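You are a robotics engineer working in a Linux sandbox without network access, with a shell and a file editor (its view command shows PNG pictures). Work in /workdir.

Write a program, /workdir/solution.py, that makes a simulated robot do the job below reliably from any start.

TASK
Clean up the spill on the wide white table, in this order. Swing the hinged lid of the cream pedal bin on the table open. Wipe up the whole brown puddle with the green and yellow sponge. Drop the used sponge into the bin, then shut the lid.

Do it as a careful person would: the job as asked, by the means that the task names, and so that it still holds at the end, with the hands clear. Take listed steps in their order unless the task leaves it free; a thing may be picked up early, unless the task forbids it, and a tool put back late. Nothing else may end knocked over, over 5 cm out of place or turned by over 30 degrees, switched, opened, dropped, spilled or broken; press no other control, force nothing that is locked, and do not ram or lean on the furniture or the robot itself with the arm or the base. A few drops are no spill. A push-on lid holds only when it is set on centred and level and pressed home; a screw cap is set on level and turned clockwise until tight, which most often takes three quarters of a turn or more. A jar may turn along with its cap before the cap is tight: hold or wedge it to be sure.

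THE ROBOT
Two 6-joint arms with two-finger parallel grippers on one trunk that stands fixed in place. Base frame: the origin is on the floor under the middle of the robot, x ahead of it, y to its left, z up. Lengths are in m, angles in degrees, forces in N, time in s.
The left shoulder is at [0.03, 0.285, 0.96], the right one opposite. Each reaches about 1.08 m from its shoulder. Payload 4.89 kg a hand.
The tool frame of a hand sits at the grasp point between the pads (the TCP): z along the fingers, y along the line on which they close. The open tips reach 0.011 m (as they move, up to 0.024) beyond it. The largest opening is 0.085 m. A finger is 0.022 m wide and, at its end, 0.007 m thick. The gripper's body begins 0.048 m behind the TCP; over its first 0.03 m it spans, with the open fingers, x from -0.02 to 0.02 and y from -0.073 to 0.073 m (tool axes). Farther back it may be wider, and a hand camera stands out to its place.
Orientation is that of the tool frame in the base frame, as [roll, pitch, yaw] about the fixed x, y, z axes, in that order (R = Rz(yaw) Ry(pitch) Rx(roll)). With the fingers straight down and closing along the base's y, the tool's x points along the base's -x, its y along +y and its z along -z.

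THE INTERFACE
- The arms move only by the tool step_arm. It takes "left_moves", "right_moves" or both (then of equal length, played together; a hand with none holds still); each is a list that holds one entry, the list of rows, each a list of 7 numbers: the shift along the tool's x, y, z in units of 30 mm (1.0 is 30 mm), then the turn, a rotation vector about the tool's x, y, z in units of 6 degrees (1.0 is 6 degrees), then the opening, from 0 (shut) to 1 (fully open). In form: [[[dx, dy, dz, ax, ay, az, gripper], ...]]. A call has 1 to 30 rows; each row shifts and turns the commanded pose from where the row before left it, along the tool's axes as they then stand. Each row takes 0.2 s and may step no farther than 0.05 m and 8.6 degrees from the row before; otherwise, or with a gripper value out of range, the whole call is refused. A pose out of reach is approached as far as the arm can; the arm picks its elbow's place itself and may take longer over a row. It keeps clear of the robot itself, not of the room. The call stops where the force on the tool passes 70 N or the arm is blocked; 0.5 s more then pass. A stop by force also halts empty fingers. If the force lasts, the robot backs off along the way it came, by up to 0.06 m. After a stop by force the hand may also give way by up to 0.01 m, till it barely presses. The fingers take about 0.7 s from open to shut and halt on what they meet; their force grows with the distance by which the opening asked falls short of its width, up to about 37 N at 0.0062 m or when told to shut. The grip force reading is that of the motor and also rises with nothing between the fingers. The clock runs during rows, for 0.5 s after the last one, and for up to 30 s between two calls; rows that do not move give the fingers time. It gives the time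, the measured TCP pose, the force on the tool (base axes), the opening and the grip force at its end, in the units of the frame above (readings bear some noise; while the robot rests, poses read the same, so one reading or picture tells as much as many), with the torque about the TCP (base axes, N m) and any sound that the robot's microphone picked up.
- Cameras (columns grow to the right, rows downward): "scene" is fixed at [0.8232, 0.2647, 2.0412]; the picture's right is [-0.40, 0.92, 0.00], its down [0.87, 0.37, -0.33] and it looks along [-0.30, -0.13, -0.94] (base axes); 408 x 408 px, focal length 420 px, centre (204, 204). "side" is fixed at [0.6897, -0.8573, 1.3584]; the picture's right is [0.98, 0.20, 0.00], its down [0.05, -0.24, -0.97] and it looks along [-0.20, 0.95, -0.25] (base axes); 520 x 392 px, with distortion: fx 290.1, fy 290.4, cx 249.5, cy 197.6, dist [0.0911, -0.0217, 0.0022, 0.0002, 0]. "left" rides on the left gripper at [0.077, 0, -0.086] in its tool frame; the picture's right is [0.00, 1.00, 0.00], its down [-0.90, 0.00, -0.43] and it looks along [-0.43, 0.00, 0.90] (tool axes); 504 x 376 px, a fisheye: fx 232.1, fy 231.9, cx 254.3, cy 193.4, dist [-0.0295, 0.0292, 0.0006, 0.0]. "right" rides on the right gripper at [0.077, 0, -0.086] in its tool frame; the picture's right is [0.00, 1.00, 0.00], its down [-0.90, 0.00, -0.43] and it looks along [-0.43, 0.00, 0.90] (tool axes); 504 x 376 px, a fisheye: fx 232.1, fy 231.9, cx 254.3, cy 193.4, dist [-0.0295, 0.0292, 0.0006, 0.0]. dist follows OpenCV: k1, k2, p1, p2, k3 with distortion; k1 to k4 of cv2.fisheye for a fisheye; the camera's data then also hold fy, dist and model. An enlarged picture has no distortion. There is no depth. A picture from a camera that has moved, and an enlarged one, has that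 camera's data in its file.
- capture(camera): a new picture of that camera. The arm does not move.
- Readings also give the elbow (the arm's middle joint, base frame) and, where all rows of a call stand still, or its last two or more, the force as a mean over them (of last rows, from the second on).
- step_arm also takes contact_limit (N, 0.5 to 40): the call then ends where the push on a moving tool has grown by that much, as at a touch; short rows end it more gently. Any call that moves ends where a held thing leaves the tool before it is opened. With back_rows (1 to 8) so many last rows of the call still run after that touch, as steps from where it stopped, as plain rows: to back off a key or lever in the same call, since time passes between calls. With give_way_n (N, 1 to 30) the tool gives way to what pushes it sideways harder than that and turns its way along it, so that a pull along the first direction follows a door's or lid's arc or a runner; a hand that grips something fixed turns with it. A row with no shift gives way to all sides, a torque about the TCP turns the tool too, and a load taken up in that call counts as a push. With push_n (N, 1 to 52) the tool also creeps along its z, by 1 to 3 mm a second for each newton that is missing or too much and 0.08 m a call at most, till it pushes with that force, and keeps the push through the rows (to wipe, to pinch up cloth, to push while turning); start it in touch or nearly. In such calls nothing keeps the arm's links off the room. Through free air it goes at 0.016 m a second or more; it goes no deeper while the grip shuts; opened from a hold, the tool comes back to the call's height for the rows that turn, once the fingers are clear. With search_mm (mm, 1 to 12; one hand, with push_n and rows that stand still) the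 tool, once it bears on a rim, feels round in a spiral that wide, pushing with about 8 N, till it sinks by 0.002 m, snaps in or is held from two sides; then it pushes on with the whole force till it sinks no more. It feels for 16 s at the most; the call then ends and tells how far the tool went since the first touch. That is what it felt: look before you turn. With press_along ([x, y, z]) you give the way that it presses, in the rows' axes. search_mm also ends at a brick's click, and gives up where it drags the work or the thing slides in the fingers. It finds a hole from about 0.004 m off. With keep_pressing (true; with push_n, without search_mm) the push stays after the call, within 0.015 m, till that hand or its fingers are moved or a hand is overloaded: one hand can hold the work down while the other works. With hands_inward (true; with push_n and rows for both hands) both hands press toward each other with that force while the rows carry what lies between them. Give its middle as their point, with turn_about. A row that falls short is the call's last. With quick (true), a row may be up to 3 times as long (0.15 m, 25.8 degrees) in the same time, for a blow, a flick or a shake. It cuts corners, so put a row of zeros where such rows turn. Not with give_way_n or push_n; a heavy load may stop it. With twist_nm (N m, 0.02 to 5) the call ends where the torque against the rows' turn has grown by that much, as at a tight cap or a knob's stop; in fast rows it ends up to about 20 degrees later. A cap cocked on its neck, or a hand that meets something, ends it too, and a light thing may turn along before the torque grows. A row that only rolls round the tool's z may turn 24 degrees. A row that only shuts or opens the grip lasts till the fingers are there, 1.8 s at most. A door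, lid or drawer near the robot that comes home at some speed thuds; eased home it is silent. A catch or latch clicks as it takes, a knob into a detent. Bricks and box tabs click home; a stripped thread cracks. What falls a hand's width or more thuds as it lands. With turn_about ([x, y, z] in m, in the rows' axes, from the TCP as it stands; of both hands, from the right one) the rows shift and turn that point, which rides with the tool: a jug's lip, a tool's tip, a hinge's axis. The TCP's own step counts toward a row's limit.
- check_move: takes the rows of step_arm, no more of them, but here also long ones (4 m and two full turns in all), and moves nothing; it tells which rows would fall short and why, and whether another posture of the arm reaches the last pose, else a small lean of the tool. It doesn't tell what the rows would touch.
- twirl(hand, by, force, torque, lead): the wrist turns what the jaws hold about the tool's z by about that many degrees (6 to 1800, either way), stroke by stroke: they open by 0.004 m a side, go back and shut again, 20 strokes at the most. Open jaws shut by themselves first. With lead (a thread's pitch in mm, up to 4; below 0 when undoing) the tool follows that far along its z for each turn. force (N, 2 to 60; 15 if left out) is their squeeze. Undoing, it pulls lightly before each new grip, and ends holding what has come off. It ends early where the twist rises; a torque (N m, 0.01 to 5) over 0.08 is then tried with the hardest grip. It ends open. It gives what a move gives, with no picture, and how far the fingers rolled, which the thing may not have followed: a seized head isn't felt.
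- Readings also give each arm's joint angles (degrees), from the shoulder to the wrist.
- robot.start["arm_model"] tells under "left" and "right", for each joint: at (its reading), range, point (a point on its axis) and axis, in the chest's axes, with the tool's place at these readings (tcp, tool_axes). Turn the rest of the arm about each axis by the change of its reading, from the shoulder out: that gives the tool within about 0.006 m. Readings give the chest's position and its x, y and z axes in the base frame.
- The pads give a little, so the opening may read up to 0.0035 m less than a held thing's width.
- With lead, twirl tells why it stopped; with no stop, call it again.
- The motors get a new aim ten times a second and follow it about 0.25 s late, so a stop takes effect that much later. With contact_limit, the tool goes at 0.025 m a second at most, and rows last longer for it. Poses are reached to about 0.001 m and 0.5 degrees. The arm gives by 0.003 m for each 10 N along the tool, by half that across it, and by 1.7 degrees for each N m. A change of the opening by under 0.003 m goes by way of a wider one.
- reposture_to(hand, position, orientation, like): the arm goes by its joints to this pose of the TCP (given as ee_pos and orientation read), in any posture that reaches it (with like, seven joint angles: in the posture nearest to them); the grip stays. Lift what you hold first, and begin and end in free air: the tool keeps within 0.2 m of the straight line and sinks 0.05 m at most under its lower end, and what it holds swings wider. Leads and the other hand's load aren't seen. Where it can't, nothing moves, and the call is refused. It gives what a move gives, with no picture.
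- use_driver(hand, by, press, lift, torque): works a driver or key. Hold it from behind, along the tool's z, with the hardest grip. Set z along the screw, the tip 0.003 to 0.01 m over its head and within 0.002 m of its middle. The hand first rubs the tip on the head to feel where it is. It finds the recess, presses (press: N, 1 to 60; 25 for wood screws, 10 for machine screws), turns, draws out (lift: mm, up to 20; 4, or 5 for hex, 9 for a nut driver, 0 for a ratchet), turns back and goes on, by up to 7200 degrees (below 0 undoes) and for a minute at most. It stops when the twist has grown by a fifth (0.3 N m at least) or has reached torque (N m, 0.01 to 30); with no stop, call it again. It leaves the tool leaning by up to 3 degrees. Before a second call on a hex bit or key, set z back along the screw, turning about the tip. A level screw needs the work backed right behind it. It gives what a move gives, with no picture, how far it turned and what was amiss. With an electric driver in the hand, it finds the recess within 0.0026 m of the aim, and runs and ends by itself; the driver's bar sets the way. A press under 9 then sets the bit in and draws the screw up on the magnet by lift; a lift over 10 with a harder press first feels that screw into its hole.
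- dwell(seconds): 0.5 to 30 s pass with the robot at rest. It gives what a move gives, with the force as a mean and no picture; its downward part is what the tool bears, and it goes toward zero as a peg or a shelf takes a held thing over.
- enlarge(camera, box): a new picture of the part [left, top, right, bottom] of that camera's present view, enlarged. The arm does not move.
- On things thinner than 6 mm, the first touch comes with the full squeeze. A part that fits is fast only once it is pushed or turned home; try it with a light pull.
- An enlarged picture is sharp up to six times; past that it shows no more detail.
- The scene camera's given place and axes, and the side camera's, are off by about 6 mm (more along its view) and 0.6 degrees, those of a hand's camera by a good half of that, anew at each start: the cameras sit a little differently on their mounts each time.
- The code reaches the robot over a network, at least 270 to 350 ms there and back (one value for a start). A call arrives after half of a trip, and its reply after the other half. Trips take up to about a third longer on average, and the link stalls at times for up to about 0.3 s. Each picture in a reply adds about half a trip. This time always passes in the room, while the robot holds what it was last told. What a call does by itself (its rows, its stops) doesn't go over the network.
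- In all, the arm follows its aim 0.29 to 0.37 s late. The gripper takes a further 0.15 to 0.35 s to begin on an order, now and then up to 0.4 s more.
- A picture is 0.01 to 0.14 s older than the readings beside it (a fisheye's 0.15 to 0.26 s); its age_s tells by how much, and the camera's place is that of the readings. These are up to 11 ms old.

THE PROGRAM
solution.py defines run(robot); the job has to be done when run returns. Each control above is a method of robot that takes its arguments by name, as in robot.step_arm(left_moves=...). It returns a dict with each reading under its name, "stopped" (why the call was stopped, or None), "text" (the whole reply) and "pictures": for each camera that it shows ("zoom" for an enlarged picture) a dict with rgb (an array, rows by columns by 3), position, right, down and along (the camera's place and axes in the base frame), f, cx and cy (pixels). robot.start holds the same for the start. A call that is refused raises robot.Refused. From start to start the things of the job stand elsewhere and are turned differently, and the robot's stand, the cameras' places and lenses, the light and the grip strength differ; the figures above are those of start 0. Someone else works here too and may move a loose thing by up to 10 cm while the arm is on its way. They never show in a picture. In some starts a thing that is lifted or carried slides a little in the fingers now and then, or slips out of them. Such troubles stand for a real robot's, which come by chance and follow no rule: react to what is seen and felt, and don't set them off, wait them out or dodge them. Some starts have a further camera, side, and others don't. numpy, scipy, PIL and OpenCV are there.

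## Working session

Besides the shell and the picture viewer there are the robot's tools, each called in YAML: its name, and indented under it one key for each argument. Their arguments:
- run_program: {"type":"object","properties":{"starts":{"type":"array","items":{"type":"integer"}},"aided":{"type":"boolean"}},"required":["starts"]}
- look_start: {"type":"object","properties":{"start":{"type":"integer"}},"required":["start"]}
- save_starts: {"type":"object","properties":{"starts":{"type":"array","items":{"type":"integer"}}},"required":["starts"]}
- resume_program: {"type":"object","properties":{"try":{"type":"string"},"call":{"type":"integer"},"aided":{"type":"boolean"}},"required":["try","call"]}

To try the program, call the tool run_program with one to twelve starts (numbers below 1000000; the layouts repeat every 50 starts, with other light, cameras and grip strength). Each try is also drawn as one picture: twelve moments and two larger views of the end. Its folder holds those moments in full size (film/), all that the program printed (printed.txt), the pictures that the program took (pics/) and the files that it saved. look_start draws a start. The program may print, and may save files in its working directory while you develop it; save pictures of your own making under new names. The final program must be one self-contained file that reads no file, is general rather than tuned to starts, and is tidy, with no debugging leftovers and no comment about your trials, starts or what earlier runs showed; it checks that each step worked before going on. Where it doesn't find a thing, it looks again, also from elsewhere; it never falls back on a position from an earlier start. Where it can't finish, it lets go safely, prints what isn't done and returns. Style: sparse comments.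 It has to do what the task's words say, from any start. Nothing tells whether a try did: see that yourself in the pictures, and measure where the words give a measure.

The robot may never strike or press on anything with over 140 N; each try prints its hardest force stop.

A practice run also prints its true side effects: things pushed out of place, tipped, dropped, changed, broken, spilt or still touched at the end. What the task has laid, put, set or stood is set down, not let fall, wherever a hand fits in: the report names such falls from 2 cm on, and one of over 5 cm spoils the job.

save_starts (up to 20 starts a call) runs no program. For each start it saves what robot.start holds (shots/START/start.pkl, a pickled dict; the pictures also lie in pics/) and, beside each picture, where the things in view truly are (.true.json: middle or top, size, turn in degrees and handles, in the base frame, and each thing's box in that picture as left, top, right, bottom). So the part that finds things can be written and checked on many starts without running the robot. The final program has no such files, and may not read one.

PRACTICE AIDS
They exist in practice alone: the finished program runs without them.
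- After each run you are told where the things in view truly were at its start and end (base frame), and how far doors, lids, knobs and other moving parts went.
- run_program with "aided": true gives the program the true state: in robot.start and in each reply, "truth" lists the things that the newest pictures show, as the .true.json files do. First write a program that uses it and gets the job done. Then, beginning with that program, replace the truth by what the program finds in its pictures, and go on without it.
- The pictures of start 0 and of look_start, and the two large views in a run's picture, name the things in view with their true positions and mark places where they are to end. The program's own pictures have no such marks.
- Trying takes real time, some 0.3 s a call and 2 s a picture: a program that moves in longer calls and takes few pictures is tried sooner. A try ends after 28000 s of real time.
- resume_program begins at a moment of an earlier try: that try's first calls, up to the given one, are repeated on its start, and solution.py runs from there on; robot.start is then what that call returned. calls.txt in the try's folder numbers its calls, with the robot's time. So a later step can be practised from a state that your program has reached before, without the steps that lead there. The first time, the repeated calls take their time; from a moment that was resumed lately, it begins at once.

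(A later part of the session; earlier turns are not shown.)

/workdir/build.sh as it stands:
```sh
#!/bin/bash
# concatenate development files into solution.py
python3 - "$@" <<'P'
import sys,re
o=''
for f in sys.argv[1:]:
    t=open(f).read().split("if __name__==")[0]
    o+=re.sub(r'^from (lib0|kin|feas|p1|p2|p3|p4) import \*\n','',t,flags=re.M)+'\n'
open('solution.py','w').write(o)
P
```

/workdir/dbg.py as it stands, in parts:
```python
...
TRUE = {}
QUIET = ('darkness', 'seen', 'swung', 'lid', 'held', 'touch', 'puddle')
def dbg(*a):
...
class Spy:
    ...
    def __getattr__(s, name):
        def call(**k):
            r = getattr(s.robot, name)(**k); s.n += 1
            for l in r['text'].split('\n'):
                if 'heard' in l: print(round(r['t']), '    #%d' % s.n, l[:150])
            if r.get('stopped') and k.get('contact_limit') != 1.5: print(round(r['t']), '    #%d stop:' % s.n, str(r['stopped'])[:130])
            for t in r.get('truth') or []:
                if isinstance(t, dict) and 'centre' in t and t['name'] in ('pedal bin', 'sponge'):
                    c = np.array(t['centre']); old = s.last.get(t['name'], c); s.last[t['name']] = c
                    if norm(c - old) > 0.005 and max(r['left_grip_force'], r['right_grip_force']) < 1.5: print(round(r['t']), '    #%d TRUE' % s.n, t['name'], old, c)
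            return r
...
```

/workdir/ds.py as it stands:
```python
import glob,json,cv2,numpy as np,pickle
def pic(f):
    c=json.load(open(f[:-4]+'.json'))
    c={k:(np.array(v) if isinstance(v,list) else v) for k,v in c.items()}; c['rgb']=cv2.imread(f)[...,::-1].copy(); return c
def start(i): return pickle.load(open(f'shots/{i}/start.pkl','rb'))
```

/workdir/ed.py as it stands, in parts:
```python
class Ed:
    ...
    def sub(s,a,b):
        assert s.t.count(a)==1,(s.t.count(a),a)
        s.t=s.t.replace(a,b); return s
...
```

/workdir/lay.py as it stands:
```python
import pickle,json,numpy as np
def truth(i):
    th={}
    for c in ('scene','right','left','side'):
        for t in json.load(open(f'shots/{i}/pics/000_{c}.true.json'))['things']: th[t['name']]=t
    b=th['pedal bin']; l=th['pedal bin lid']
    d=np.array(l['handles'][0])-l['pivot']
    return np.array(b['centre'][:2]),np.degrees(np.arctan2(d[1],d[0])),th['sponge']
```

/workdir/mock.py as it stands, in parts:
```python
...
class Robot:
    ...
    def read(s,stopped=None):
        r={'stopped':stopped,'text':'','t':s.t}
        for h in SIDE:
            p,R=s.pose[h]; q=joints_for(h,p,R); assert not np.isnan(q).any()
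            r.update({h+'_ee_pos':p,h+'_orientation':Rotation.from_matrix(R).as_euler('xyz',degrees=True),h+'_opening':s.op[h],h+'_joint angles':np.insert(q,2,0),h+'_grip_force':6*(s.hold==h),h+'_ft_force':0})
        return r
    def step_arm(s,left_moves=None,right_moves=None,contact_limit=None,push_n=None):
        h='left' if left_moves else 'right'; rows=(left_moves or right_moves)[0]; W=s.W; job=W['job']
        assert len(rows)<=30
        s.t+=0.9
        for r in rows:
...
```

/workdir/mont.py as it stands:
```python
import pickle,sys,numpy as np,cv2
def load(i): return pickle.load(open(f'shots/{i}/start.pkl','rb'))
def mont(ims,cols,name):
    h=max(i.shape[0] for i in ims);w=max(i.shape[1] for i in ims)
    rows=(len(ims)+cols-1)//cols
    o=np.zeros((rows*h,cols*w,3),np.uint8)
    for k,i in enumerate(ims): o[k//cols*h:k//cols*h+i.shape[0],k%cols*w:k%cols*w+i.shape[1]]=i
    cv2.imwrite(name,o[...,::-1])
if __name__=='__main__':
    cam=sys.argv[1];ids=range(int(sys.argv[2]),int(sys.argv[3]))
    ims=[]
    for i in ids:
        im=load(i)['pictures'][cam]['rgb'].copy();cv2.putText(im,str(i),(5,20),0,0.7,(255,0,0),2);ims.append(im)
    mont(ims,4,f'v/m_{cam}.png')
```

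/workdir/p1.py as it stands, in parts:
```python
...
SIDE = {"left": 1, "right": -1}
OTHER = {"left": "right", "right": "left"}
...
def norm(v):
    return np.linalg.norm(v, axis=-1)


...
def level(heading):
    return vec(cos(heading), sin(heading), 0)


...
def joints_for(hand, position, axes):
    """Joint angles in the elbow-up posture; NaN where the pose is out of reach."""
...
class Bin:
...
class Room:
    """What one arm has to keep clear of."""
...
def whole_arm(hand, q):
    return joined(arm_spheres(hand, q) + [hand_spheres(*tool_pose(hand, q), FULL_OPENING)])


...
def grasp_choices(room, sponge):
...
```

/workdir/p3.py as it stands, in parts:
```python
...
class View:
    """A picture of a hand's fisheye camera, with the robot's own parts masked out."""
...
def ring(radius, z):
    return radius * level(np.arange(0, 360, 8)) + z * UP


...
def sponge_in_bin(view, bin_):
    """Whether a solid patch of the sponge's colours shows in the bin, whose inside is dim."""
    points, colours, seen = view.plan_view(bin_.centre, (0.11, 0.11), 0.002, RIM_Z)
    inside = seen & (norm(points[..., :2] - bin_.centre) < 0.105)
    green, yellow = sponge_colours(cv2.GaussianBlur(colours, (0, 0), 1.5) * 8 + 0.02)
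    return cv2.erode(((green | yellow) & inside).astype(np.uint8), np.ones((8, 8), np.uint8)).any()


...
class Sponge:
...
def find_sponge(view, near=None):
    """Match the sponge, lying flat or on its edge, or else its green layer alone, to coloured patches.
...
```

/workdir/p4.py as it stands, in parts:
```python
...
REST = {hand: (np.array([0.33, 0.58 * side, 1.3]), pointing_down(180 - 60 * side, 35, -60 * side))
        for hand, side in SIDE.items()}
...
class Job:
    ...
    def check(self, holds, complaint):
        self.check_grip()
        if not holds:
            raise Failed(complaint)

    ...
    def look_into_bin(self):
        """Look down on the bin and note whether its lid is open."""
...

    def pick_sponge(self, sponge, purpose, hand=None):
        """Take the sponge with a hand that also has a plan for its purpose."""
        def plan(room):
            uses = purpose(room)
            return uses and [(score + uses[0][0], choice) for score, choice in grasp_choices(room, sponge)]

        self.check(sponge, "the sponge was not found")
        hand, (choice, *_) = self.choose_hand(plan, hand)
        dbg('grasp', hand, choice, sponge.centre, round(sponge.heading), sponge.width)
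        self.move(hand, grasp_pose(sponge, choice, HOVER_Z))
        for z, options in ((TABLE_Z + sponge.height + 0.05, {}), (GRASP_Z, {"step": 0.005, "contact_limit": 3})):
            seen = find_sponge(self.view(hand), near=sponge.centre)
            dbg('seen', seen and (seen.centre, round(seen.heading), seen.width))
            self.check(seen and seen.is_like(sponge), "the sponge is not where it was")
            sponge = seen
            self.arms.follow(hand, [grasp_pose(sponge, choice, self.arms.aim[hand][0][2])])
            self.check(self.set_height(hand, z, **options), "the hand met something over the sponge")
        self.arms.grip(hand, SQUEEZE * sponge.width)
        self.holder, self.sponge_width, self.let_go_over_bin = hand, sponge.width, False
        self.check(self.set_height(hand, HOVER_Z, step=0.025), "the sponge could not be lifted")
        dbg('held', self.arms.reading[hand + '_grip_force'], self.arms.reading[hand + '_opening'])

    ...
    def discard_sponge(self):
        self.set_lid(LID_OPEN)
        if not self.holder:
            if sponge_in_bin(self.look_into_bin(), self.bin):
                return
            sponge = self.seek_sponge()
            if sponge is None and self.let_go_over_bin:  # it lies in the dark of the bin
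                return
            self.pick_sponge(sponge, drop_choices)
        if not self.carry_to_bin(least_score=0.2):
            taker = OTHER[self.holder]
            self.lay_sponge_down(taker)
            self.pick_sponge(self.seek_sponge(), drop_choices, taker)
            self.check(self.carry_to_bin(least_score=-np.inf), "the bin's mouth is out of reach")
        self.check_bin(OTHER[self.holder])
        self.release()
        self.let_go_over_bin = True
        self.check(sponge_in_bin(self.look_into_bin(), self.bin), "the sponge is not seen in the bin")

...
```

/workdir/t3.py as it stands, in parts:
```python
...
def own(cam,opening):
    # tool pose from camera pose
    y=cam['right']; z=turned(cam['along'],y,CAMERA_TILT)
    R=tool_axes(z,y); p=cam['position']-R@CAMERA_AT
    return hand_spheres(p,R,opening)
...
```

run_program:
  starts: [101,102,106,107,111,112,113,116]
  aided: true

```text
start 101: the program ran to its end; ended at 247 s after 71 calls; force stops 0; side effects: none; picture: runs/014_start101/film.png
truly, at the start (base frame, m): pedal bin lid middle [0.619, 0.185, 1.108], turned to -0.0 degrees (shut 0.0, open 94.0); sponge middle [0.746, -0.47, 0.761]; pedal bin middle [0.619, 0.186, 0.917], turned -1.0 degrees
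truly, at the end (base frame, m): pedal bin lid middle [0.619, 0.185, 1.108], turned to -0.0 degrees (shut 0.0, open 94.0); sponge middle [0.621, 0.206, 0.785]; pedal bin middle [0.619, 0.186, 0.917], turned -1.0 degrees
truly, parts that move: pedal bin lid turns from 0 (shut) to 94 (open) degrees: -0 at the start, -0 to 89.6 on the way, -0 at the end; pedal turns from 0 (shut) to 6 (open) degrees: -0 at the start, -0 to -0 on the way, -0 at the end; jet lighter trigger slides from 0 (shut) to 2 (open) mm: -0 at the start, -0 to -0 on the way, -0 at the end
[('leftovers', 0.5929435677030768), ('carry_to_bin', 0.3393153559697686)]
45 mean [-0.4  1.7] 0.8 0.0 
120 grasp right [86.649  0.    91.453] [ 0.751 -0.475] 87 0.06
163 wiped True 57 [ 0.643 -0.177  0.783] 6.4
168 wet 0
168 drop right [   0.    -234.067   -0.     -76.288    8.227   40.607] 0.9724340145883327
182     #55 heard: thud
182     #55 TRUE sponge [0.62  0.188 1.085] [0.621 0.206 0.785]
All done.

start 102: the program ran to its end; ended at 580 s after 178 calls; force stops 0; side effects: sponge on the floor; picture: runs/014_start102/film.png
truly, at the start (base frame, m): pedal bin lid middle [0.621, 0.27, 1.108], turned to -0.0 degrees (shut 0.0, open 94.0); sponge middle [0.738, -0.282, 0.761]; pedal bin middle [0.621, 0.269, 0.917], turned -152.0 degrees
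truly, at the end (base frame, m): pedal bin lid middle [0.686, 0.146, 1.22], turned to 89.8 degrees (shut 0.0, open 94.0); sponge middle [0.463, 0.233, 0.016]; pedal bin middle [0.621, 0.269, 0.917], turned -152.0 degrees
truly, parts that move: pedal bin lid turns from 0 (shut) to 94 (open) degrees: -0 at the start, -0 to 89.9 on the way, 89.8 at the end; pedal turns from 0 (shut) to 6 (open) degrees: -0 at the start, -0 to -0 on the way, -0 at the end; ultraviolet torch button slides from 0 (shut) to 2 (open) mm: -0 at the start, -0 to -0 on the way, -0 at the end; jet lighter trigger slides from 0 (shut) to 2 (open) mm: -0 at the start, -0 to -0 on the way, -0 at the end
[('touch_table', 0.5760463959335109), ('carry_to_bin', 0.7208989857748783)]
43 mean [ 0.  -1.7] -0.1 0.0 
99 grasp right [222.263   0.     11.862] [ 0.734 -0.277] 42 0.06
124 INJECT touch_table [ 0.719 -0.215  0.938]
125     #39 heard: thud
125     #39 TRUE sponge [ 0.718 -0.216  0.915] [ 0.723 -0.215  0.761]
While wiping up the puddle: the sponge is not in the fingers.
130 grasp right [228.446   0.    129.727] [ 0.726 -0.214] 48 0.06
169 wiped True 55 [ 0.674 -0.125  0.781] 7.4
174 wet 0
174 drop right [   0.     130.707    0.039 -130.273   40.515   38.836] 0.7477644272443775
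184 INJECT carry_to_bin [0.579 0.092 1.455]
186     #62 heard: thud, thud
186     #62 TRUE sponge [0.592 0.103 1.441] [0.208 0.22  0.08 ]
188     #63 heard: thud
188     #63 TRUE sponge [0.208 0.22  0.08 ] [0.463 0.233 0.016]
While dropping the sponge into the bin: the sponge is not in the fingers.
While dropping the sponge into the bin: the sponge was not found.
While dropping the sponge into the bin: the sponge was not found.
While dropping the sponge into the bin: the sponge was not found.
While dropping the sponge into the bin: the sponge was not found.
While dropping the sponge into the bin: the sponge was not found.
While dropping the sponge into the bin: the sponge was not found.
While dropping the sponge into the bin: the sponge was not found.
Not done: dropping the sponge into the bin, shutting the lid.

start 106: the program ran to its end; ended at 234 s after 67 calls; force stops 0; side effects: none; picture: runs/014_start106/film.png
truly, at the start (base frame, m): pedal bin lid middle [0.632, 0.235, 1.108], turned to -0.0 degrees (shut 0.0, open 94.0); sponge middle [0.72, -0.221, 0.761]; pedal bin middle [0.632, 0.234, 0.917], turned 172.0 degrees
truly, at the end (base frame, m): pedal bin lid middle [0.632, 0.235, 1.108], turned to -0.0 degrees (shut 0.0, open 94.0); sponge middle [0.653, 0.242, 0.785]; pedal bin middle [0.632, 0.234, 0.917], turned 172.0 degrees
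truly, parts that move: pedal bin lid turns from 0 (shut) to 94 (open) degrees: -0 at the start, -0 to 90.3 on the way, -0 at the end; pedal turns from 0 (shut) to 6 (open) degrees: -0 at the start, -0 to -0 on the way, -0 at the end; ultraviolet torch button slides from 0 (shut) to 2 (open) mm: -0 at the start, -0 to -0 on the way, -0 at the end; jet lighter trigger slides from 0 (shut) to 2 (open) mm: -0 at the start, -0 to -0 on the way, -0 at the end
[('touch_table', 0.8011107636049799), ('carry_to_bin', 0.8428091700307401)]
46 mean [-1.7 -3.6] -0.7 0.0 
98 grasp right [180.229   0.     12.622] [ 0.72  -0.222] 0 0.06
128 INJECT touch_table [ 0.639 -0.124  0.783]
149 wiped True 71 [ 0.638 -0.126  0.787] 5.9
154 wet 0
154 drop right [   0.006 -270.       0.12  -161.986   30.843   20.969] 0.3310465798478245
165 INJECT carry_to_bin [0.587 0.241 1.383]
167     #50 heard: thud
167     #50 TRUE sponge [0.603 0.256 1.364] [0.653 0.242 0.785]
While dropping the sponge into the bin: the sponge is not in the fingers.
All done.

start 107: the program ran to its end; ended at 280 s after 85 calls; force stops 0; side effects: none; picture: runs/014_start107/film.png
truly, at the start (base frame, m): pedal bin lid middle [0.679, 0.198, 1.108], turned to -0.0 degrees (shut 0.0, open 94.0); sponge middle [0.735, -0.269, 0.761]; pedal bin middle [0.679, 0.197, 0.917], turned 172.0 degrees
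truly, at the end (base frame, m): pedal bin lid middle [0.679, 0.198, 1.108], turned to -0.0 degrees (shut 0.0, open 94.0); sponge middle [0.714, 0.211, 0.785]; pedal bin middle [0.679, 0.197, 0.917], turned 172.0 degrees
truly, parts that move: pedal bin lid turns from 0 (shut) to 94 (open) degrees: -0 at the start, -0 to 94 on the way, -0 at the end; pedal turns from 0 (shut) to 6 (open) degrees: -0 at the start, -0 to -0 on the way, -0 at the end; ultraviolet torch button slides from 0 (shut) to 2 (open) mm: -0 at the start, -0 to -0 on the way, -0 at the end; jet lighter trigger slides from 0 (shut) to 2 (open) mm: -0 at the start, -0 to -0 on the way, -0 at the end
[('leftovers', 0.8143542504810752), ('carry_to_bin', 0.7277215401895314)]
46 mean [-2.1 -4.1] 0.2 0.0 
99 grasp right [201.815   0.    110.659] [ 0.734 -0.272] 22 0.06
144 wiped True 61 [ 0.686 -0.128  0.781] 7.0
149 INJECT leftovers [ 0.723 -0.077  0.978]
151     #45 heard: thud
151     #45 TRUE sponge [ 0.724 -0.077  0.955] [ 0.727 -0.079  0.761]
While wiping up the puddle: the sponge is not in the fingers.
155 grasp right [-145.938    0.      68.013] [ 0.726 -0.077] 34 0.06
194 wiped True 61 [ 0.686 -0.128  0.781] 6.8
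200 wet 0
200 drop right [  0.004  92.065   0.117 197.109  31.348  17.57 ] 0.4028409984775673
210 INJECT carry_to_bin [0.675 0.081 1.461]
212     #68 heard: thud
212     #68 TRUE sponge [0.688 0.093 1.447] [0.714 0.211 0.785]
While dropping the sponge into the bin: the sponge is not in the fingers.
All done.

start 111: the program ran to its end; ended at 353 s after 103 calls; force stops 0; side effects: none; picture: runs/014_start111/film.png
truly, at the start (base frame, m): pedal bin lid middle [0.64, 0.378, 1.108], turned to -0.0 degrees (shut 0.0, open 94.0); sponge middle [0.739, -0.292, 0.761]; pedal bin middle [0.64, 0.379, 0.917], turned 18.0 degrees
truly, at the end (base frame, m): pedal bin lid middle [0.64, 0.378, 1.108], turned to -0.0 degrees (shut 0.0, open 94.0); sponge middle [0.655, 0.414, 0.785]; pedal bin middle [0.64, 0.379, 0.917], turned 18.0 degrees
truly, parts that move: pedal bin lid turns from 0 (shut) to 94 (open) degrees: -0 at the start, -0 to 89.9 on the way, -0 at the end; pedal turns from 0 (shut) to 6 (open) degrees: -0 at the start, -0 to -0 on the way, -0 at the end; jet lighter trigger slides from 0 (shut) to 2 (open) mm: -0 at the start, -0 to -0 on the way, -0 at the end; ultraviolet torch button slides from 0 (shut) to 2 (open) mm: -0 at the start, -0 to -0 on the way, -0 at the end
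[('touch_table', 0.674067788468393), ('carry_to_bin', 0.3797369887516604)]
44 mean [-1.   1.6] 0.8 0.0 
96 grasp right [175.631   0.    -46.651] [ 0.736 -0.3  ] 176 0.06
135 INJECT touch_table [ 0.713 -0.143  0.937]
138     #40 heard: thud
138     #40 TRUE sponge [ 0.715 -0.143  0.916] [ 0.708 -0.145  0.761]
While wiping up the puddle: the sponge is not in the fingers.
142 grasp right [176.447   0.    180.   ] [ 0.706 -0.146] -4 0.06
186 wiped True 77 [ 0.69  -0.07   0.778] 7.0
191 wet 0
191 drop right [ 0.001 78.877  0.013 78.078 45.96  74.277] 0.800084389974107
198 INJECT carry_to_bin [0.711 0.122 1.11 ]
200     #64 heard: thud
200     #64 TRUE sponge [0.719 0.125 1.092] [0.56  0.207 0.761]
While dropping the sponge into the bin: the sponge is not in the fingers.
220 grasp right [280.917   1.001  18.699] [0.563 0.204] 101 0.06
254 drop right [ 0.001 78.877  0.013 78.078 45.96  74.277] 0.800084389974107
270     #85 heard: thud
270     #85 TRUE sponge [0.637 0.379 1.105] [0.655 0.414 0.785]
All done.

start 112: the program ran to its end; ended at 333 s after 98 calls; force stops 0; side effects: none; picture: runs/014_start112/film.png
truly, at the start (base frame, m): pedal bin lid middle [0.631, 0.216, 1.108], turned to -0.0 degrees (shut 0.0, open 94.0); sponge middle [0.685, -0.299, 0.761]; pedal bin middle [0.631, 0.217, 0.917], turned 8.0 degrees
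truly, at the end (base frame, m): pedal bin lid middle [0.612, 0.355, 1.22], turned to 90.1 degrees (shut 0.0, open 94.0); sponge middle [0.712, -0.006, 0.761]; pedal bin middle [0.631, 0.217, 0.917], turned 8.0 degrees
truly, parts that move: pedal bin lid turns from 0 (shut) to 94 (open) degrees: -0 at the start, -0 to 90.1 on the way, 90.1 at the end; pedal turns from 0 (shut) to 6 (open) degrees: -0 at the start, -0 to -0 on the way, -0 at the end; jet lighter trigger slides from 0 (shut) to 2 (open) mm: -0 at the start, -0 to -0 on the way, -0 at the end
[('wiping', 0.4473817498553595), ('carry_to_bin', 0.5212481477414352)]
46 mean [-0.4  1.9] 0.4 0.0 
112 grasp right [-218.55     0.     100.265] [ 0.686 -0.298] 141 0.06
157 INJECT wiping [ 0.676 -0.092  0.781]
162 wiped False 67 [ 0.676 -0.093  0.825] 0.0
While wiping up the puddle: the sponge is not in the fingers.
165 grasp right [-199.903    0.    -145.647] [ 0.676 -0.091] 160 0.06
206 wiped True 67 [ 0.674 -0.177  0.781] 6.3
211 wet 0
211 drop right [  0.    229.257  -0.    197.315  13.988  45.176] 0.9529861497645166
218 INJECT carry_to_bin [0.714 0.019 1.177]
220     #73 heard: thud, thud
220     #73 TRUE sponge [0.724 0.019 1.156] [ 0.712 -0.006  0.761]
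While dropping the sponge into the bin: the sponge is not in the fingers.
While dropping the sponge into the bin: the place is out of reach.
While dropping the sponge into the bin: the place is out of reach.
While dropping the sponge into the bin: the place is out of reach.
While dropping the sponge into the bin: the place is out of reach.
While dropping the sponge into the bin: the place is out of reach.
While dropping the sponge into the bin: the place is out of reach.
While dropping the sponge into the bin: the place is out of reach.
Not done: dropping the sponge into the bin, shutting the lid.

start 113: the program ran to its end; ended at 271 s after 83 calls; force stops 0; side effects: none; picture: runs/014_start113/film.png
truly, at the start (base frame, m): pedal bin lid middle [0.616, 0.265, 1.108], turned to -0.0 degrees (shut 0.0, open 94.0); sponge middle [0.699, -0.366, 0.761]; pedal bin middle [0.616, 0.266, 0.917], turned 3.0 degrees
truly, at the end (base frame, m): pedal bin lid middle [0.616, 0.265, 1.108], turned to -0.0 degrees (shut 0.0, open 94.0); sponge middle [0.604, 0.329, 0.785]; pedal bin middle [0.616, 0.266, 0.917], turned 3.0 degrees
truly, parts that move: pedal bin lid turns from 0 (shut) to 94 (open) degrees: -0 at the start, -0 to 89.8 on the way, -0 at the end; pedal turns from 0 (shut) to 6 (open) degrees: -0 at the start, -0 to -0 on the way, -0 at the end; jet lighter trigger slides from 0 (shut) to 2 (open) mm: -0 at the start, -0 to -0 on the way, -0 at the end; ultraviolet torch button slides from 0 (shut) to 2 (open) mm: -0 at the start, -0 to -0 on the way, -0 at the end
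[('touch_table', 0.7835753904820459), ('carry_to_bin', 0.6915272776272232)]
43 mean [-0.5  1.3] 0.3 0.0 
94 grasp right [ 242.438    0.    -160.875] [ 0.698 -0.37 ] 62 0.06
130 INJECT touch_table [ 0.708 -0.202  0.941]
133     #40 heard: thud
133     #40 TRUE sponge [ 0.71  -0.197  0.92 ] [ 0.706 -0.208  0.761]
While wiping up the puddle: the sponge is not in the fingers.
137 grasp right [-112.095    0.     124.58 ] [ 0.705 -0.211] 68 0.06
178 wiped True 67 [ 0.697 -0.119  0.78 ] 5.8
182 wet 0
182 drop right [   0.    -213.403   -0.     240.207   18.939   46.382] 0.9366984700056113
190 INJECT carry_to_bin [0.643 0.153 1.178]
191     #64 heard: thud
191     #64 TRUE sponge [0.651 0.162 1.158] [0.604 0.329 0.785]
While dropping the sponge into the bin: the sponge is not in the fingers.
All done.

start 116: the program crashed; ended at 1 s after 2 calls; force stops 0; side effects: sponge was laid on the spill, not wiped over it; picture: runs/014_start116/film.png
truly, at the start (base frame, m): pedal bin lid middle [0.627, 0.267, 1.108], turned to -0.0 degrees (shut 0.0, open 94.0); sponge middle [0.837, -0.322, 0.761]; pedal bin middle [0.626, 0.268, 0.917], turned 59.0 degrees
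truly, at the end (base frame, m): pedal bin lid middle [0.627, 0.267, 1.108], turned to -0.0 degrees (shut 0.0, open 94.0); sponge middle [0.837, -0.322, 0.761]; pedal bin middle [0.626, 0.268, 0.917], turned 59.0 degrees
truly, parts that move: pedal bin lid turns from 0 (shut) to 94 (open) degrees: -0 at the start, -0 to -0 on the way, -0 at the end
[('wiping', 0.8190110679994114), ('carry_to_bin', 0.6399177635441367)]
Traceback (most recent call last):
  File "solution.py", line 1338, in run
    _run(robot)
    ~~~~^^^^^^^
  File "solution.py", line 1292, in run
    while steps and job.insist(*steps[0]):
                    ~~~~~~~~~~^^^^^^^^^^^
  File "solution.py", line 1280, in insist
    self.recover()
    ~~~~~~~~~~~~^^
  File "solution.py", line 1024, in recover
    self.arms.grip(hand, FULL_OPENING)
    ~~~~~~~~~~~~~~^^^^^^^^^^^^^^^^^^^^
  File "solution.py", line 573, in grip
    self.follow(hand, [self.aim[hand]] * 2)
    ~~~~~~~~~~~^^^^^^^^^^^^^^^^^^^^^^^^^^^^
  File "solution.py", line 553, in follow
    self.reading = self.robot.step_arm(**{f"{hand}_moves": [rows[first:first + 30]]}, **options)
                   ~~~~~~~~~~~~~~~~~~~^^^^^^^^^^^^^^^^^^^^^^^^^^^^^^^^^^^^^^^^^^^^^^^^^^^^^^^^^^
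  File "solution.py", line 1306, in step
    job = TRUE['job']; hand = job.holder; key = hand and hand + '_moves'
          ~~~~^^^^^^^
KeyError: 'job'
```

```bash
cd /workdir && cat > t17.py <<'E'
from p4 import *
from lay import truth
import sys,time
def room(hand,B):
    return Room(hand,B,whole_arm(OTHER[hand], joints_for(OTHER[hand], *REST[OTHER[hand]])))
for s in eval(sys.argv[1]):
    c,th,_=truth(s); B=Bin(c,th,90.); print('layout',s,c,round(th))
    for r in (0.18,0.21,0.24,0.28):
        row=[]
        for a in (-130,-110,-90,-70,-50,-30,0):
            p=c+r*level(a)[:2]; o=''
            for h in (0,45,90,135):
                sp=Sponge(p,a+h,.06,.032)
                ok=[bool(grasp_choices(room(k,B),sp)) for k in SIDE]
                o+='.RLB'[2*ok[0]+ok[1]]
            row.append(o)
        print(r,*row,flush=True)
E
(OMP_NUM_THREADS=1 python3 t17.py "[12]" > v/a.txt & OMP_NUM_THREADS=1 python3 t17.py "[24]" > v/b.txt; wait); cat v/a.txt v/b.txt; python3 - <<'E'
from t3 import *
for f in sorted(glob.glob('/workdir/runs/014_start112/pics/*_[lr]*.png'))[-12:]:
    cam=pic(f); print(f[-13:],find_sponge(View(cam,own(cam,0.085))))
E
```

```text
layout 12 [0.631 0.217] -82
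0.18 BB.B ...R .... .... .R.. R..R ....
0.21 BBBB R.RR R... RR.. RRRR RRRR ....
0.24 BBBB RRRR RR.R RR.R RRRR RRRR ....
0.28 BBBB BBBB RRRR RRRR RRRR RRRR ....
layout 24 [0.622 0.159] -49
0.18 RR.R RR.R RR.R ...R .... .R.. ....
0.21 RRRR RRRR RRRR R..R R... RR.. ....
0.24 BBBB RRRR RRRR RRRR RR.R RR.R ....
0.28 BBBB RRRR RRRR RRRR RRRR RRRR ....
/108_left.png None
109_right.png Sponge(centre=array([0.718, 0.005]), heading=np.float64(188.97194011802702), width=0.06, height=0.032)
/111_left.png None
112_right.png Sponge(centre=array([0.719, 0.004]), heading=np.float64(11.770723928927133), width=0.06, height=0.032)
/115_left.png None
116_right.png Sponge(centre=array([0.718, 0.003]), heading=np.float64(194.44754644355612), width=0.06, height=0.032)
/119_left.png None
120_right.png Sponge(centre=array([0.718, 0.003]), heading=np.float64(194.56940314772666), width=0.06, height=0.032)
/122_left.png None
123_right.png Sponge(centre=array([0.718, 0.005]), heading=np.float64(8.960579857616828), width=0.06, height=0.032)
/126_left.png None
127_right.png Sponge(centre=array([0.718, 0.005]), heading=np.float64(188.97974762391073), width=0.06, height=0.032)
```

```bash
cd /workdir && python3 - <<'E'
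from ed import Ed
with Ed('dbg.py') as e:
    e.sub('''            return r
''','''                    for h in SIDE:
                        if t['name'] == 'sponge' and r[h + '_grip_force'] > 1.5:
                            rel = (c - r[h + '_ee_pos']) @ Rotation.from_euler('xyz', r[h + '_orientation'], degrees=True).as_matrix()
                            was = s.last.get(h, rel); s.last[h] = rel
                            if norm(rel - was) > 0.006: print(round(r['t']), '    #%d SLID' % s.n, was, rel)
                        elif r[h + '_grip_force'] < 1.5: s.last.pop(h, None)
            return r
''')
    e.sub("QUIET = (","QUIET = ('grasp', 'wiped', 'drop', ")
with Ed('inj.py') as e:
    e.sub("job = TRUE['job']; hand = job.holder;","job = TRUE.get('job'); hand = job and job.holder;")
with Ed('p4.py') as e:
    e.sub('''            if sponge_in_bin(self.look_into_bin(), self.bin):
                return
''','''            if self.sees_sponge_in_bin():
                return
''')
    e.sub('''        self.check(sponge_in_bin(self.look_into_bin(), self.bin), "the sponge is not seen in the bin")''','''        self.check(self.sees_sponge_in_bin(), "the sponge is not seen in the bin")''')
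    e.sub('''    def pick_sponge(self''','''    def sees_sponge_in_bin(self):
        view = self.look_into_bin()
        self.check(self.bin.angle and self.bin_is_known, "the lid is no longer open")
        return sponge_in_bin(view, self.bin)

    def pick_sponge(self''')
E
./build.sh p1.py p2.py p3.py dbg.py p4.py; python3 -c "import solution"
```

```text
(no output)
```

run_program:
  starts: [4,5,14,20,23,25,26,28,29,31,35,36]
  aided: true

```text
start 4: the program crashed; ended at 1 s after 1 calls; force stops 0; side effects: sponge was laid on the spill, not wiped over it; picture: runs/015_start4/film.png
truly, at the start (base frame, m): pedal bin lid middle [0.637, 0.373, 1.108], turned to -0.0 degrees (shut 0.0, open 94.0); sponge middle [0.855, -0.173, 0.761]; pedal bin middle [0.638, 0.373, 0.917], turned -67.0 degrees
truly, at the end (base frame, m): pedal bin lid middle [0.637, 0.373, 1.108], turned to -0.0 degrees (shut 0.0, open 94.0); sponge middle [0.855, -0.173, 0.761]; pedal bin middle [0.638, 0.373, 0.917], turned -67.0 degrees
truly, parts that move: pedal bin lid turns from 0 (shut) to 94 (open) degrees: -0 at the start, -0 to -0 on the way, -0 at the end
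Traceback (most recent call last):
  File "solution.py", line 1300, in run
    job = Job(robot)
  File "solution.py", line 976, in __init__
    self.bin = search_bin([self.view(hand) for hand in SIDE], 0.0)
                           ~~~~~~~~~^^^^^^
  File "solution.py", line 1040, in view
    return View(self.arms.capture(hand), joined(parts))
                ~~~~~~~~~~~~~~~~~^^^^^^
  File "solution.py", line 589, in capture
    return self.robot.capture(camera=camera)["pictures"][camera]
           ~~~~~~~~~~~~~~~~~~^^^^^^^^^^^^^^^
  File "solution.py", line 946, in call
    if t['name'] == 'sponge' and r[h + '_grip_force'] > 1.5:
                                 ~^^^^^^^^^^^^^^^^^^^
KeyError: 'left_grip_force'

start 5: the program crashed; ended at 1 s after 1 calls; force stops 0; side effects: sponge was laid on the spill, not wiped over it; picture: runs/015_start5/film.png
truly, at the start (base frame, m): pedal bin lid middle [0.616, 0.347, 1.108], turned to -0.0 degrees (shut 0.0, open 94.0); sponge middle [0.523, -0.332, 0.761]; pedal bin middle [0.616, 0.348, 0.917], turned 16.0 degrees
truly, at the end (base frame, m): pedal bin lid middle [0.616, 0.347, 1.108], turned to -0.0 degrees (shut 0.0, open 94.0); sponge middle [0.523, -0.332, 0.761]; pedal bin middle [0.616, 0.348, 0.917], turned 16.0 degrees
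truly, parts that move: pedal bin lid turns from 0 (shut) to 94 (open) degrees: -0 at the start, -0 to -0 on the way, -0 at the end
Traceback (most recent call last):
  File "solution.py", line 1300, in run
    job = Job(robot)
  File "solution.py", line 976, in __init__
    self.bin = search_bin([self.view(hand) for hand in SIDE], 0.0)
                           ~~~~~~~~~^^^^^^
  File "solution.py", line 1040, in view
    return View(self.arms.capture(hand), joined(parts))
                ~~~~~~~~~~~~~~~~~^^^^^^
  File "solution.py", line 589, in capture
    return self.robot.capture(camera=camera)["pictures"][camera]
           ~~~~~~~~~~~~~~~~~~^^^^^^^^^^^^^^^
  File "solution.py", line 946, in call
    if t['name'] == 'sponge' and r[h + '_grip_force'] > 1.5:
                                 ~^^^^^^^^^^^^^^^^^^^
KeyError: 'left_grip_force'

start 14: the program crashed; ended at 1 s after 1 calls; force stops 0; side effects: sponge was laid on the spill, not wiped over it; picture: runs/015_start14/film.png
truly, at the start (base frame, m): pedal bin lid middle [0.626, 0.196, 1.108], turned to -0.0 degrees (shut 0.0, open 94.0); sponge middle [0.648, -0.281, 0.761]; pedal bin middle [0.627, 0.197, 0.917], turned -41.0 degrees
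truly, at the end (base frame, m): pedal bin lid middle [0.626, 0.196, 1.108], turned to -0.0 degrees (shut 0.0, open 94.0); sponge middle [0.648, -0.281, 0.761]; pedal bin middle [0.627, 0.197, 0.917], turned -41.0 degrees
truly, parts that move: pedal bin lid turns from 0 (shut) to 94 (open) degrees: -0 at the start, -0 to -0 on the way, -0 at the end
Traceback (most recent call last):
  File "solution.py", line 1300, in run
    job = Job(robot)
  File "solution.py", line 976, in __init__
    self.bin = search_bin([self.view(hand) for hand in SIDE], 0.0)
                           ~~~~~~~~~^^^^^^
  File "solution.py", line 1040, in view
    return View(self.arms.capture(hand), joined(parts))
                ~~~~~~~~~~~~~~~~~^^^^^^
  File "solution.py", line 589, in capture
    return self.robot.capture(camera=camera)["pictures"][camera]
           ~~~~~~~~~~~~~~~~~~^^^^^^^^^^^^^^^
  File "solution.py", line 946, in call
    if t['name'] == 'sponge' and r[h + '_grip_force'] > 1.5:
                                 ~^^^^^^^^^^^^^^^^^^^
KeyError: 'left_grip_force'

start 20: the program crashed; ended at 0 s after 1 calls; force stops 0; side effects: sponge was laid on the spill, not wiped over it; picture: runs/015_start20/film.png
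truly, at the start (base frame, m): pedal bin lid middle [0.652, 0.189, 1.108], turned to -0.0 degrees (shut 0.0, open 94.0); sponge middle [0.563, -0.185, 0.761]; pedal bin middle [0.652, 0.188, 0.917], turned -176.0 degrees
truly, at the end (base frame, m): pedal bin lid middle [0.652, 0.189, 1.108], turned to -0.0 degrees (shut 0.0, open 94.0); sponge middle [0.563, -0.185, 0.761]; pedal bin middle [0.652, 0.188, 0.917], turned -176.0 degrees
truly, parts that move: pedal bin lid turns from 0 (shut) to 94 (open) degrees: -0 at the start, -0 to -0 on the way, -0 at the end
Traceback (most recent call last):
  File "solution.py", line 1300, in run
    job = Job(robot)
  File "solution.py", line 976, in __init__
    self.bin = search_bin([self.view(hand) for hand in SIDE], 0.0)
                           ~~~~~~~~~^^^^^^
  File "solution.py", line 1040, in view
    return View(self.arms.capture(hand), joined(parts))
                ~~~~~~~~~~~~~~~~~^^^^^^
  File "solution.py", line 589, in capture
    return self.robot.capture(camera=camera)["pictures"][camera]
           ~~~~~~~~~~~~~~~~~~^^^^^^^^^^^^^^^
  File "solution.py", line 946, in call
    if t['name'] == 'sponge' and r[h + '_grip_force'] > 1.5:
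                                 ~^^^^^^^^^^^^^^^^^^^
KeyError: 'left_grip_force'

start 23: the program crashed; ended at 0 s after 1 calls; force stops 0; side effects: sponge was laid on the spill, not wiped over it; picture: runs/015_start23/film.png
truly, at the start (base frame, m): pedal bin lid middle [0.617, 0.4, 1.108], turned to -0.0 degrees (shut 0.0, open 94.0); sponge middle [0.547, -0.365, 0.761]; pedal bin middle [0.617, 0.401, 0.917], turned -15.0 degrees
truly, at the end (base frame, m): pedal bin lid middle [0.617, 0.4, 1.108], turned to -0.0 degrees (shut 0.0, open 94.0); sponge middle [0.547, -0.365, 0.761]; pedal bin middle [0.617, 0.401, 0.917], turned -15.0 degrees
truly, parts that move: pedal bin lid turns from 0 (shut) to 94 (open) degrees: -0 at the start, -0 to -0 on the way, -0 at the end
Traceback (most recent call last):
  File "solution.py", line 1300, in run
    job = Job(robot)
  File "solution.py", line 976, in __init__
    self.bin = search_bin([self.view(hand) for hand in SIDE], 0.0)
                           ~~~~~~~~~^^^^^^
  File "solution.py", line 1040, in view
    return View(self.arms.capture(hand), joined(parts))
                ~~~~~~~~~~~~~~~~~^^^^^^
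  File "solution.py", line 589, in capture
    return self.robot.capture(camera=camera)["pictures"][camera]
           ~~~~~~~~~~~~~~~~~~^^^^^^^^^^^^^^^
  File "solution.py", line 946, in call
    if t['name'] == 'sponge' and r[h + '_grip_force'] > 1.5:
                                 ~^^^^^^^^^^^^^^^^^^^
KeyError: 'left_grip_force'

start 25: the program crashed; ended at 0 s after 1 calls; force stops 0; side effects: sponge was laid on the spill, not wiped over it; picture: runs/015_start25/film.png
truly, at the start (base frame, m): pedal bin lid middle [0.6, 0.242, 1.108], turned to -0.0 degrees (shut 0.0, open 94.0); sponge middle [0.847, -0.3, 0.761]; pedal bin middle [0.599, 0.242, 0.917], turned 106.0 degrees
truly, at the end (base frame, m): pedal bin lid middle [0.6, 0.242, 1.108], turned to -0.0 degrees (shut 0.0, open 94.0); sponge middle [0.847, -0.3, 0.761]; pedal bin middle [0.599, 0.242, 0.917], turned 106.0 degrees
truly, parts that move: pedal bin lid turns from 0 (shut) to 94 (open) degrees: -0 at the start, -0 to -0 on the way, -0 at the end
Traceback (most recent call last):
  File "solution.py", line 1300, in run
    job = Job(robot)
  File "solution.py", line 976, in __init__
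    self.bin = search_bin([self.view(hand) for hand in SIDE], 0.0)
                           ~~~~~~~~~^^^^^^
  File "solution.py", line 1040, in view
    return View(self.arms.capture(hand), joined(parts))
                ~~~~~~~~~~~~~~~~~^^^^^^
  File "solution.py", line 589, in capture
    return self.robot.capture(camera=camera)["pictures"][camera]
           ~~~~~~~~~~~~~~~~~~^^^^^^^^^^^^^^^
  File "solution.py", line 946, in call
    if t['name'] == 'sponge' and r[h + '_grip_force'] > 1.5:
                                 ~^^^^^^^^^^^^^^^^^^^
KeyError: 'left_grip_force'

start 26: the program crashed; ended at 0 s after 1 calls; force stops 0; side effects: sponge was laid on the spill, not wiped over it; picture: runs/015_start26/film.png
truly, at the start (base frame, m): pedal bin lid middle [0.622, 0.237, 1.108], turned to -0.0 degrees (shut 0.0, open 94.0); sponge middle [0.752, -0.546, 0.761]; pedal bin middle [0.621, 0.236, 0.917], turned 130.0 degrees
truly, at the end (base frame, m): pedal bin lid middle [0.622, 0.237, 1.108], turned to -0.0 degrees (shut 0.0, open 94.0); sponge middle [0.752, -0.546, 0.761]; pedal bin middle [0.621, 0.236, 0.917], turned 130.0 degrees
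truly, parts that move: pedal bin lid turns from 0 (shut) to 94 (open) degrees: -0 at the start, -0 to -0 on the way, -0 at the end
Traceback (most recent call last):
  File "solution.py", line 1300, in run
    job = Job(robot)
  File "solution.py", line 976, in __init__
    self.bin = search_bin([self.view(hand) for hand in SIDE], 0.0)
                           ~~~~~~~~~^^^^^^
  File "solution.py", line 1040, in view
    return View(self.arms.capture(hand), joined(parts))
                ~~~~~~~~~~~~~~~~~^^^^^^
  File "solution.py", line 589, in capture
    return self.robot.capture(camera=camera)["pictures"][camera]
           ~~~~~~~~~~~~~~~~~~^^^^^^^^^^^^^^^
  File "solution.py", line 946, in call
    if t['name'] == 'sponge' and r[h + '_grip_force'] > 1.5:
                                 ~^^^^^^^^^^^^^^^^^^^
KeyError: 'left_grip_force'

start 28: the program crashed; ended at 0 s after 1 calls; force stops 0; side effects: sponge was laid on the spill, not wiped over it; picture: runs/015_start28/film.png
truly, at the start (base frame, m): pedal bin lid middle [0.626, 0.367, 1.108], turned to -0.0 degrees (shut 0.0, open 94.0); sponge middle [0.796, -0.352, 0.761]; pedal bin middle [0.627, 0.368, 0.917], turned -33.0 degrees
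truly, at the end (base frame, m): pedal bin lid middle [0.626, 0.367, 1.108], turned to -0.0 degrees (shut 0.0, open 94.0); sponge middle [0.796, -0.352, 0.761]; pedal bin middle [0.627, 0.368, 0.917], turned -33.0 degrees
truly, parts that move: pedal bin lid turns from 0 (shut) to 94 (open) degrees: -0 at the start, -0 to -0 on the way, -0 at the end
Traceback (most recent call last):
  File "solution.py", line 1300, in run
    job = Job(robot)
  File "solution.py", line 976, in __init__
    self.bin = search_bin([self.view(hand) for hand in SIDE], 0.0)
                           ~~~~~~~~~^^^^^^
  File "solution.py", line 1040, in view
    return View(self.arms.capture(hand), joined(parts))
                ~~~~~~~~~~~~~~~~~^^^^^^
  File "solution.py", line 589, in capture
    return self.robot.capture(camera=camera)["pictures"][camera]
           ~~~~~~~~~~~~~~~~~~^^^^^^^^^^^^^^^
  File "solution.py", line 946, in call
    if t['name'] == 'sponge' and r[h + '_grip_force'] > 1.5:
                                 ~^^^^^^^^^^^^^^^^^^^
KeyError: 'left_grip_force'

start 29: the program crashed; ended at 1 s after 1 calls; force stops 0; side effects: sponge was laid on the spill, not wiped over it; picture: runs/015_start29/film.png
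truly, at the start (base frame, m): pedal bin lid middle [0.649, 0.188, 1.108], turned to -0.0 degrees (shut 0.0, open 94.0); sponge middle [0.853, -0.172, 0.761]; pedal bin middle [0.65, 0.188, 0.917], turned -106.0 degrees
truly, at the end (base frame, m): pedal bin lid middle [0.649, 0.188, 1.108], turned to -0.0 degrees (shut 0.0, open 94.0); sponge middle [0.853, -0.172, 0.761]; pedal bin middle [0.65, 0.188, 0.917], turned -106.0 degrees
truly, parts that move: pedal bin lid turns from 0 (shut) to 94 (open) degrees: -0 at the start, -0 to -0 on the way, -0 at the end
Traceback (most recent call last):
  File "solution.py", line 1300, in run
    job = Job(robot)
  File "solution.py", line 976, in __init__
    self.bin = search_bin([self.view(hand) for hand in SIDE], 0.0)
                           ~~~~~~~~~^^^^^^
  File "solution.py", line 1040, in view
    return View(self.arms.capture(hand), joined(parts))
                ~~~~~~~~~~~~~~~~~^^^^^^
  File "solution.py", line 589, in capture
    return self.robot.capture(camera=camera)["pictures"][camera]
           ~~~~~~~~~~~~~~~~~~^^^^^^^^^^^^^^^
  File "solution.py", line 946, in call
    if t['name'] == 'sponge' and r[h + '_grip_force'] > 1.5:
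                                 ~^^^^^^^^^^^^^^^^^^^
KeyError: 'left_grip_force'

start 31: the program crashed; ended at 0 s after 1 calls; force stops 0; side effects: sponge was laid on the spill, not wiped over it; picture: runs/015_start31/film.png
truly, at the start (base frame, m): pedal bin lid middle [0.69, 0.304, 1.108], turned to -0.0 degrees (shut 0.0, open 94.0); sponge middle [0.605, -0.295, 0.761]; pedal bin middle [0.69, 0.305, 0.917], turned -5.0 degrees
truly, at the end (base frame, m): pedal bin lid middle [0.69, 0.304, 1.108], turned to -0.0 degrees (shut 0.0, open 94.0); sponge middle [0.605, -0.295, 0.761]; pedal bin middle [0.69, 0.305, 0.917], turned -5.0 degrees
truly, parts that move: pedal bin lid turns from 0 (shut) to 94 (open) degrees: -0 at the start, -0 to -0 on the way, -0 at the end
Traceback (most recent call last):
  File "solution.py", line 1300, in run
    job = Job(robot)
  File "solution.py", line 976, in __init__
    self.bin = search_bin([self.view(hand) for hand in SIDE], 0.0)
                           ~~~~~~~~~^^^^^^
  File "solution.py", line 1040, in view
    return View(self.arms.capture(hand), joined(parts))
                ~~~~~~~~~~~~~~~~~^^^^^^
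  File "solution.py", line 589, in capture
    return self.robot.capture(camera=camera)["pictures"][camera]
           ~~~~~~~~~~~~~~~~~~^^^^^^^^^^^^^^^
  File "solution.py", line 946, in call
    if t['name'] == 'sponge' and r[h + '_grip_force'] > 1.5:
                                 ~^^^^^^^^^^^^^^^^^^^
KeyError: 'left_grip_force'

start 35: the program crashed; ended at 1 s after 1 calls; force stops 0; side effects: sponge was laid on the spill, not wiped over it; picture: runs/015_start35/film.png
truly, at the start (base frame, m): pedal bin lid middle [0.597, 0.229, 1.108], turned to -0.0 degrees (shut 0.0, open 94.0); sponge middle [0.513, -0.465, 0.761]; pedal bin middle [0.597, 0.23, 0.917], turned -17.0 degrees
truly, at the end (base frame, m): pedal bin lid middle [0.597, 0.229, 1.108], turned to -0.0 degrees (shut 0.0, open 94.0); sponge middle [0.513, -0.465, 0.761]; pedal bin middle [0.597, 0.23, 0.917], turned -17.0 degrees
truly, parts that move: pedal bin lid turns from 0 (shut) to 94 (open) degrees: -0 at the start, -0 to -0 on the way, -0 at the end
Traceback (most recent call last):
  File "solution.py", line 1300, in run
    job = Job(robot)
  File "solution.py", line 976, in __init__
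    self.bin = search_bin([self.view(hand) for hand in SIDE], 0.0)
                           ~~~~~~~~~^^^^^^
  File "solution.py", line 1040, in view
    return View(self.arms.capture(hand), joined(parts))
                ~~~~~~~~~~~~~~~~~^^^^^^
  File "solution.py", line 589, in capture
    return self.robot.capture(camera=camera)["pictures"][camera]
           ~~~~~~~~~~~~~~~~~~^^^^^^^^^^^^^^^
  File "solution.py", line 946, in call
    if t['name'] == 'sponge' and r[h + '_grip_force'] > 1.5:
                                 ~^^^^^^^^^^^^^^^^^^^
KeyError: 'left_grip_force'

start 36: the program crashed; ended at 1 s after 1 calls; force stops 0; side effects: sponge was laid on the spill, not wiped over it; picture: runs/015_start36/film.png
truly, at the start (base frame, m): pedal bin lid middle [0.606, 0.166, 1.108], turned to -0.0 degrees (shut 0.0, open 94.0); sponge middle [0.733, -0.409, 0.761]; pedal bin middle [0.606, 0.167, 0.917], turned -14.0 degrees
truly, at the end (base frame, m): pedal bin lid middle [0.606, 0.166, 1.108], turned to -0.0 degrees (shut 0.0, open 94.0); sponge middle [0.733, -0.409, 0.761]; pedal bin middle [0.606, 0.167, 0.917], turned -14.0 degrees
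truly, parts that move: pedal bin lid turns from 0 (shut) to 94 (open) degrees: -0 at the start, -0 to -0 on the way, -0 at the end
Traceback (most recent call last):
  File "solution.py", line 1300, in run
    job = Job(robot)
  File "solution.py", line 976, in __init__
    self.bin = search_bin([self.view(hand) for hand in SIDE], 0.0)
                           ~~~~~~~~~^^^^^^
  File "solution.py", line 1040, in view
    return View(self.arms.capture(hand), joined(parts))
                ~~~~~~~~~~~~~~~~~^^^^^^
  File "solution.py", line 589, in capture
    return self.robot.capture(camera=camera)["pictures"][camera]
           ~~~~~~~~~~~~~~~~~~^^^^^^^^^^^^^^^
  File "solution.py", line 946, in call
    if t['name'] == 'sponge' and r[h + '_grip_force'] > 1.5:
                                 ~^^^^^^^^^^^^^^^^^^^
KeyError: 'left_grip_force'
```

```bash
cd /workdir && python3 - <<'E'
from ed import Ed
with Ed('dbg.py') as e:
    e.sub("for t in r.get('truth') or []:","for t in (r.get('truth') or []) if name == 'step_arm' else []:")
E
./build.sh p1.py p2.py p3.py dbg.py p4.py; python3 -c "import solution"
```

```text
(no output)
```

run_program:
  starts: [4]
  aided: true

```text
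start 4: the program ran to its end; ended at 226 s after 68 calls; force stops 0; side effects: none; picture: runs/016_start4/film.png
truly, at the start (base frame, m): pedal bin lid middle [0.637, 0.373, 1.108], turned to -0.0 degrees (shut 0.0, open 94.0); sponge middle [0.855, -0.173, 0.761]; pedal bin middle [0.638, 0.373, 0.917], turned -67.0 degrees
truly, at the end (base frame, m): pedal bin lid middle [0.637, 0.373, 1.108], turned to -0.0 degrees (shut 0.0, open 94.0); sponge middle [0.694, 0.417, 0.785]; pedal bin middle [0.638, 0.373, 0.917], turned -67.0 degrees
truly, parts that move: pedal bin lid turns from 0 (shut) to 94 (open) degrees: -0 at the start, -0 to 89.9 on the way, -0 at the end; pedal turns from 0 (shut) to 6 (open) degrees: -0 at the start, -0 to -0 on the way, -0 at the end; jet lighter trigger slides from 0 (shut) to 2 (open) mm: -0 at the start, -0 to -0 on the way, -0 at the end; ultraviolet torch button slides from 0 (shut) to 2 (open) mm: -0 at the start, -0 to -0 on the way, -0 at the end
36 mean [0.8 1.5] 0.4 0.0 
141 wet 0
152     #50 heard: thud, thud
152     #50 TRUE sponge [0.641 0.373 1.101] [0.694 0.417 0.785]
All done.
```

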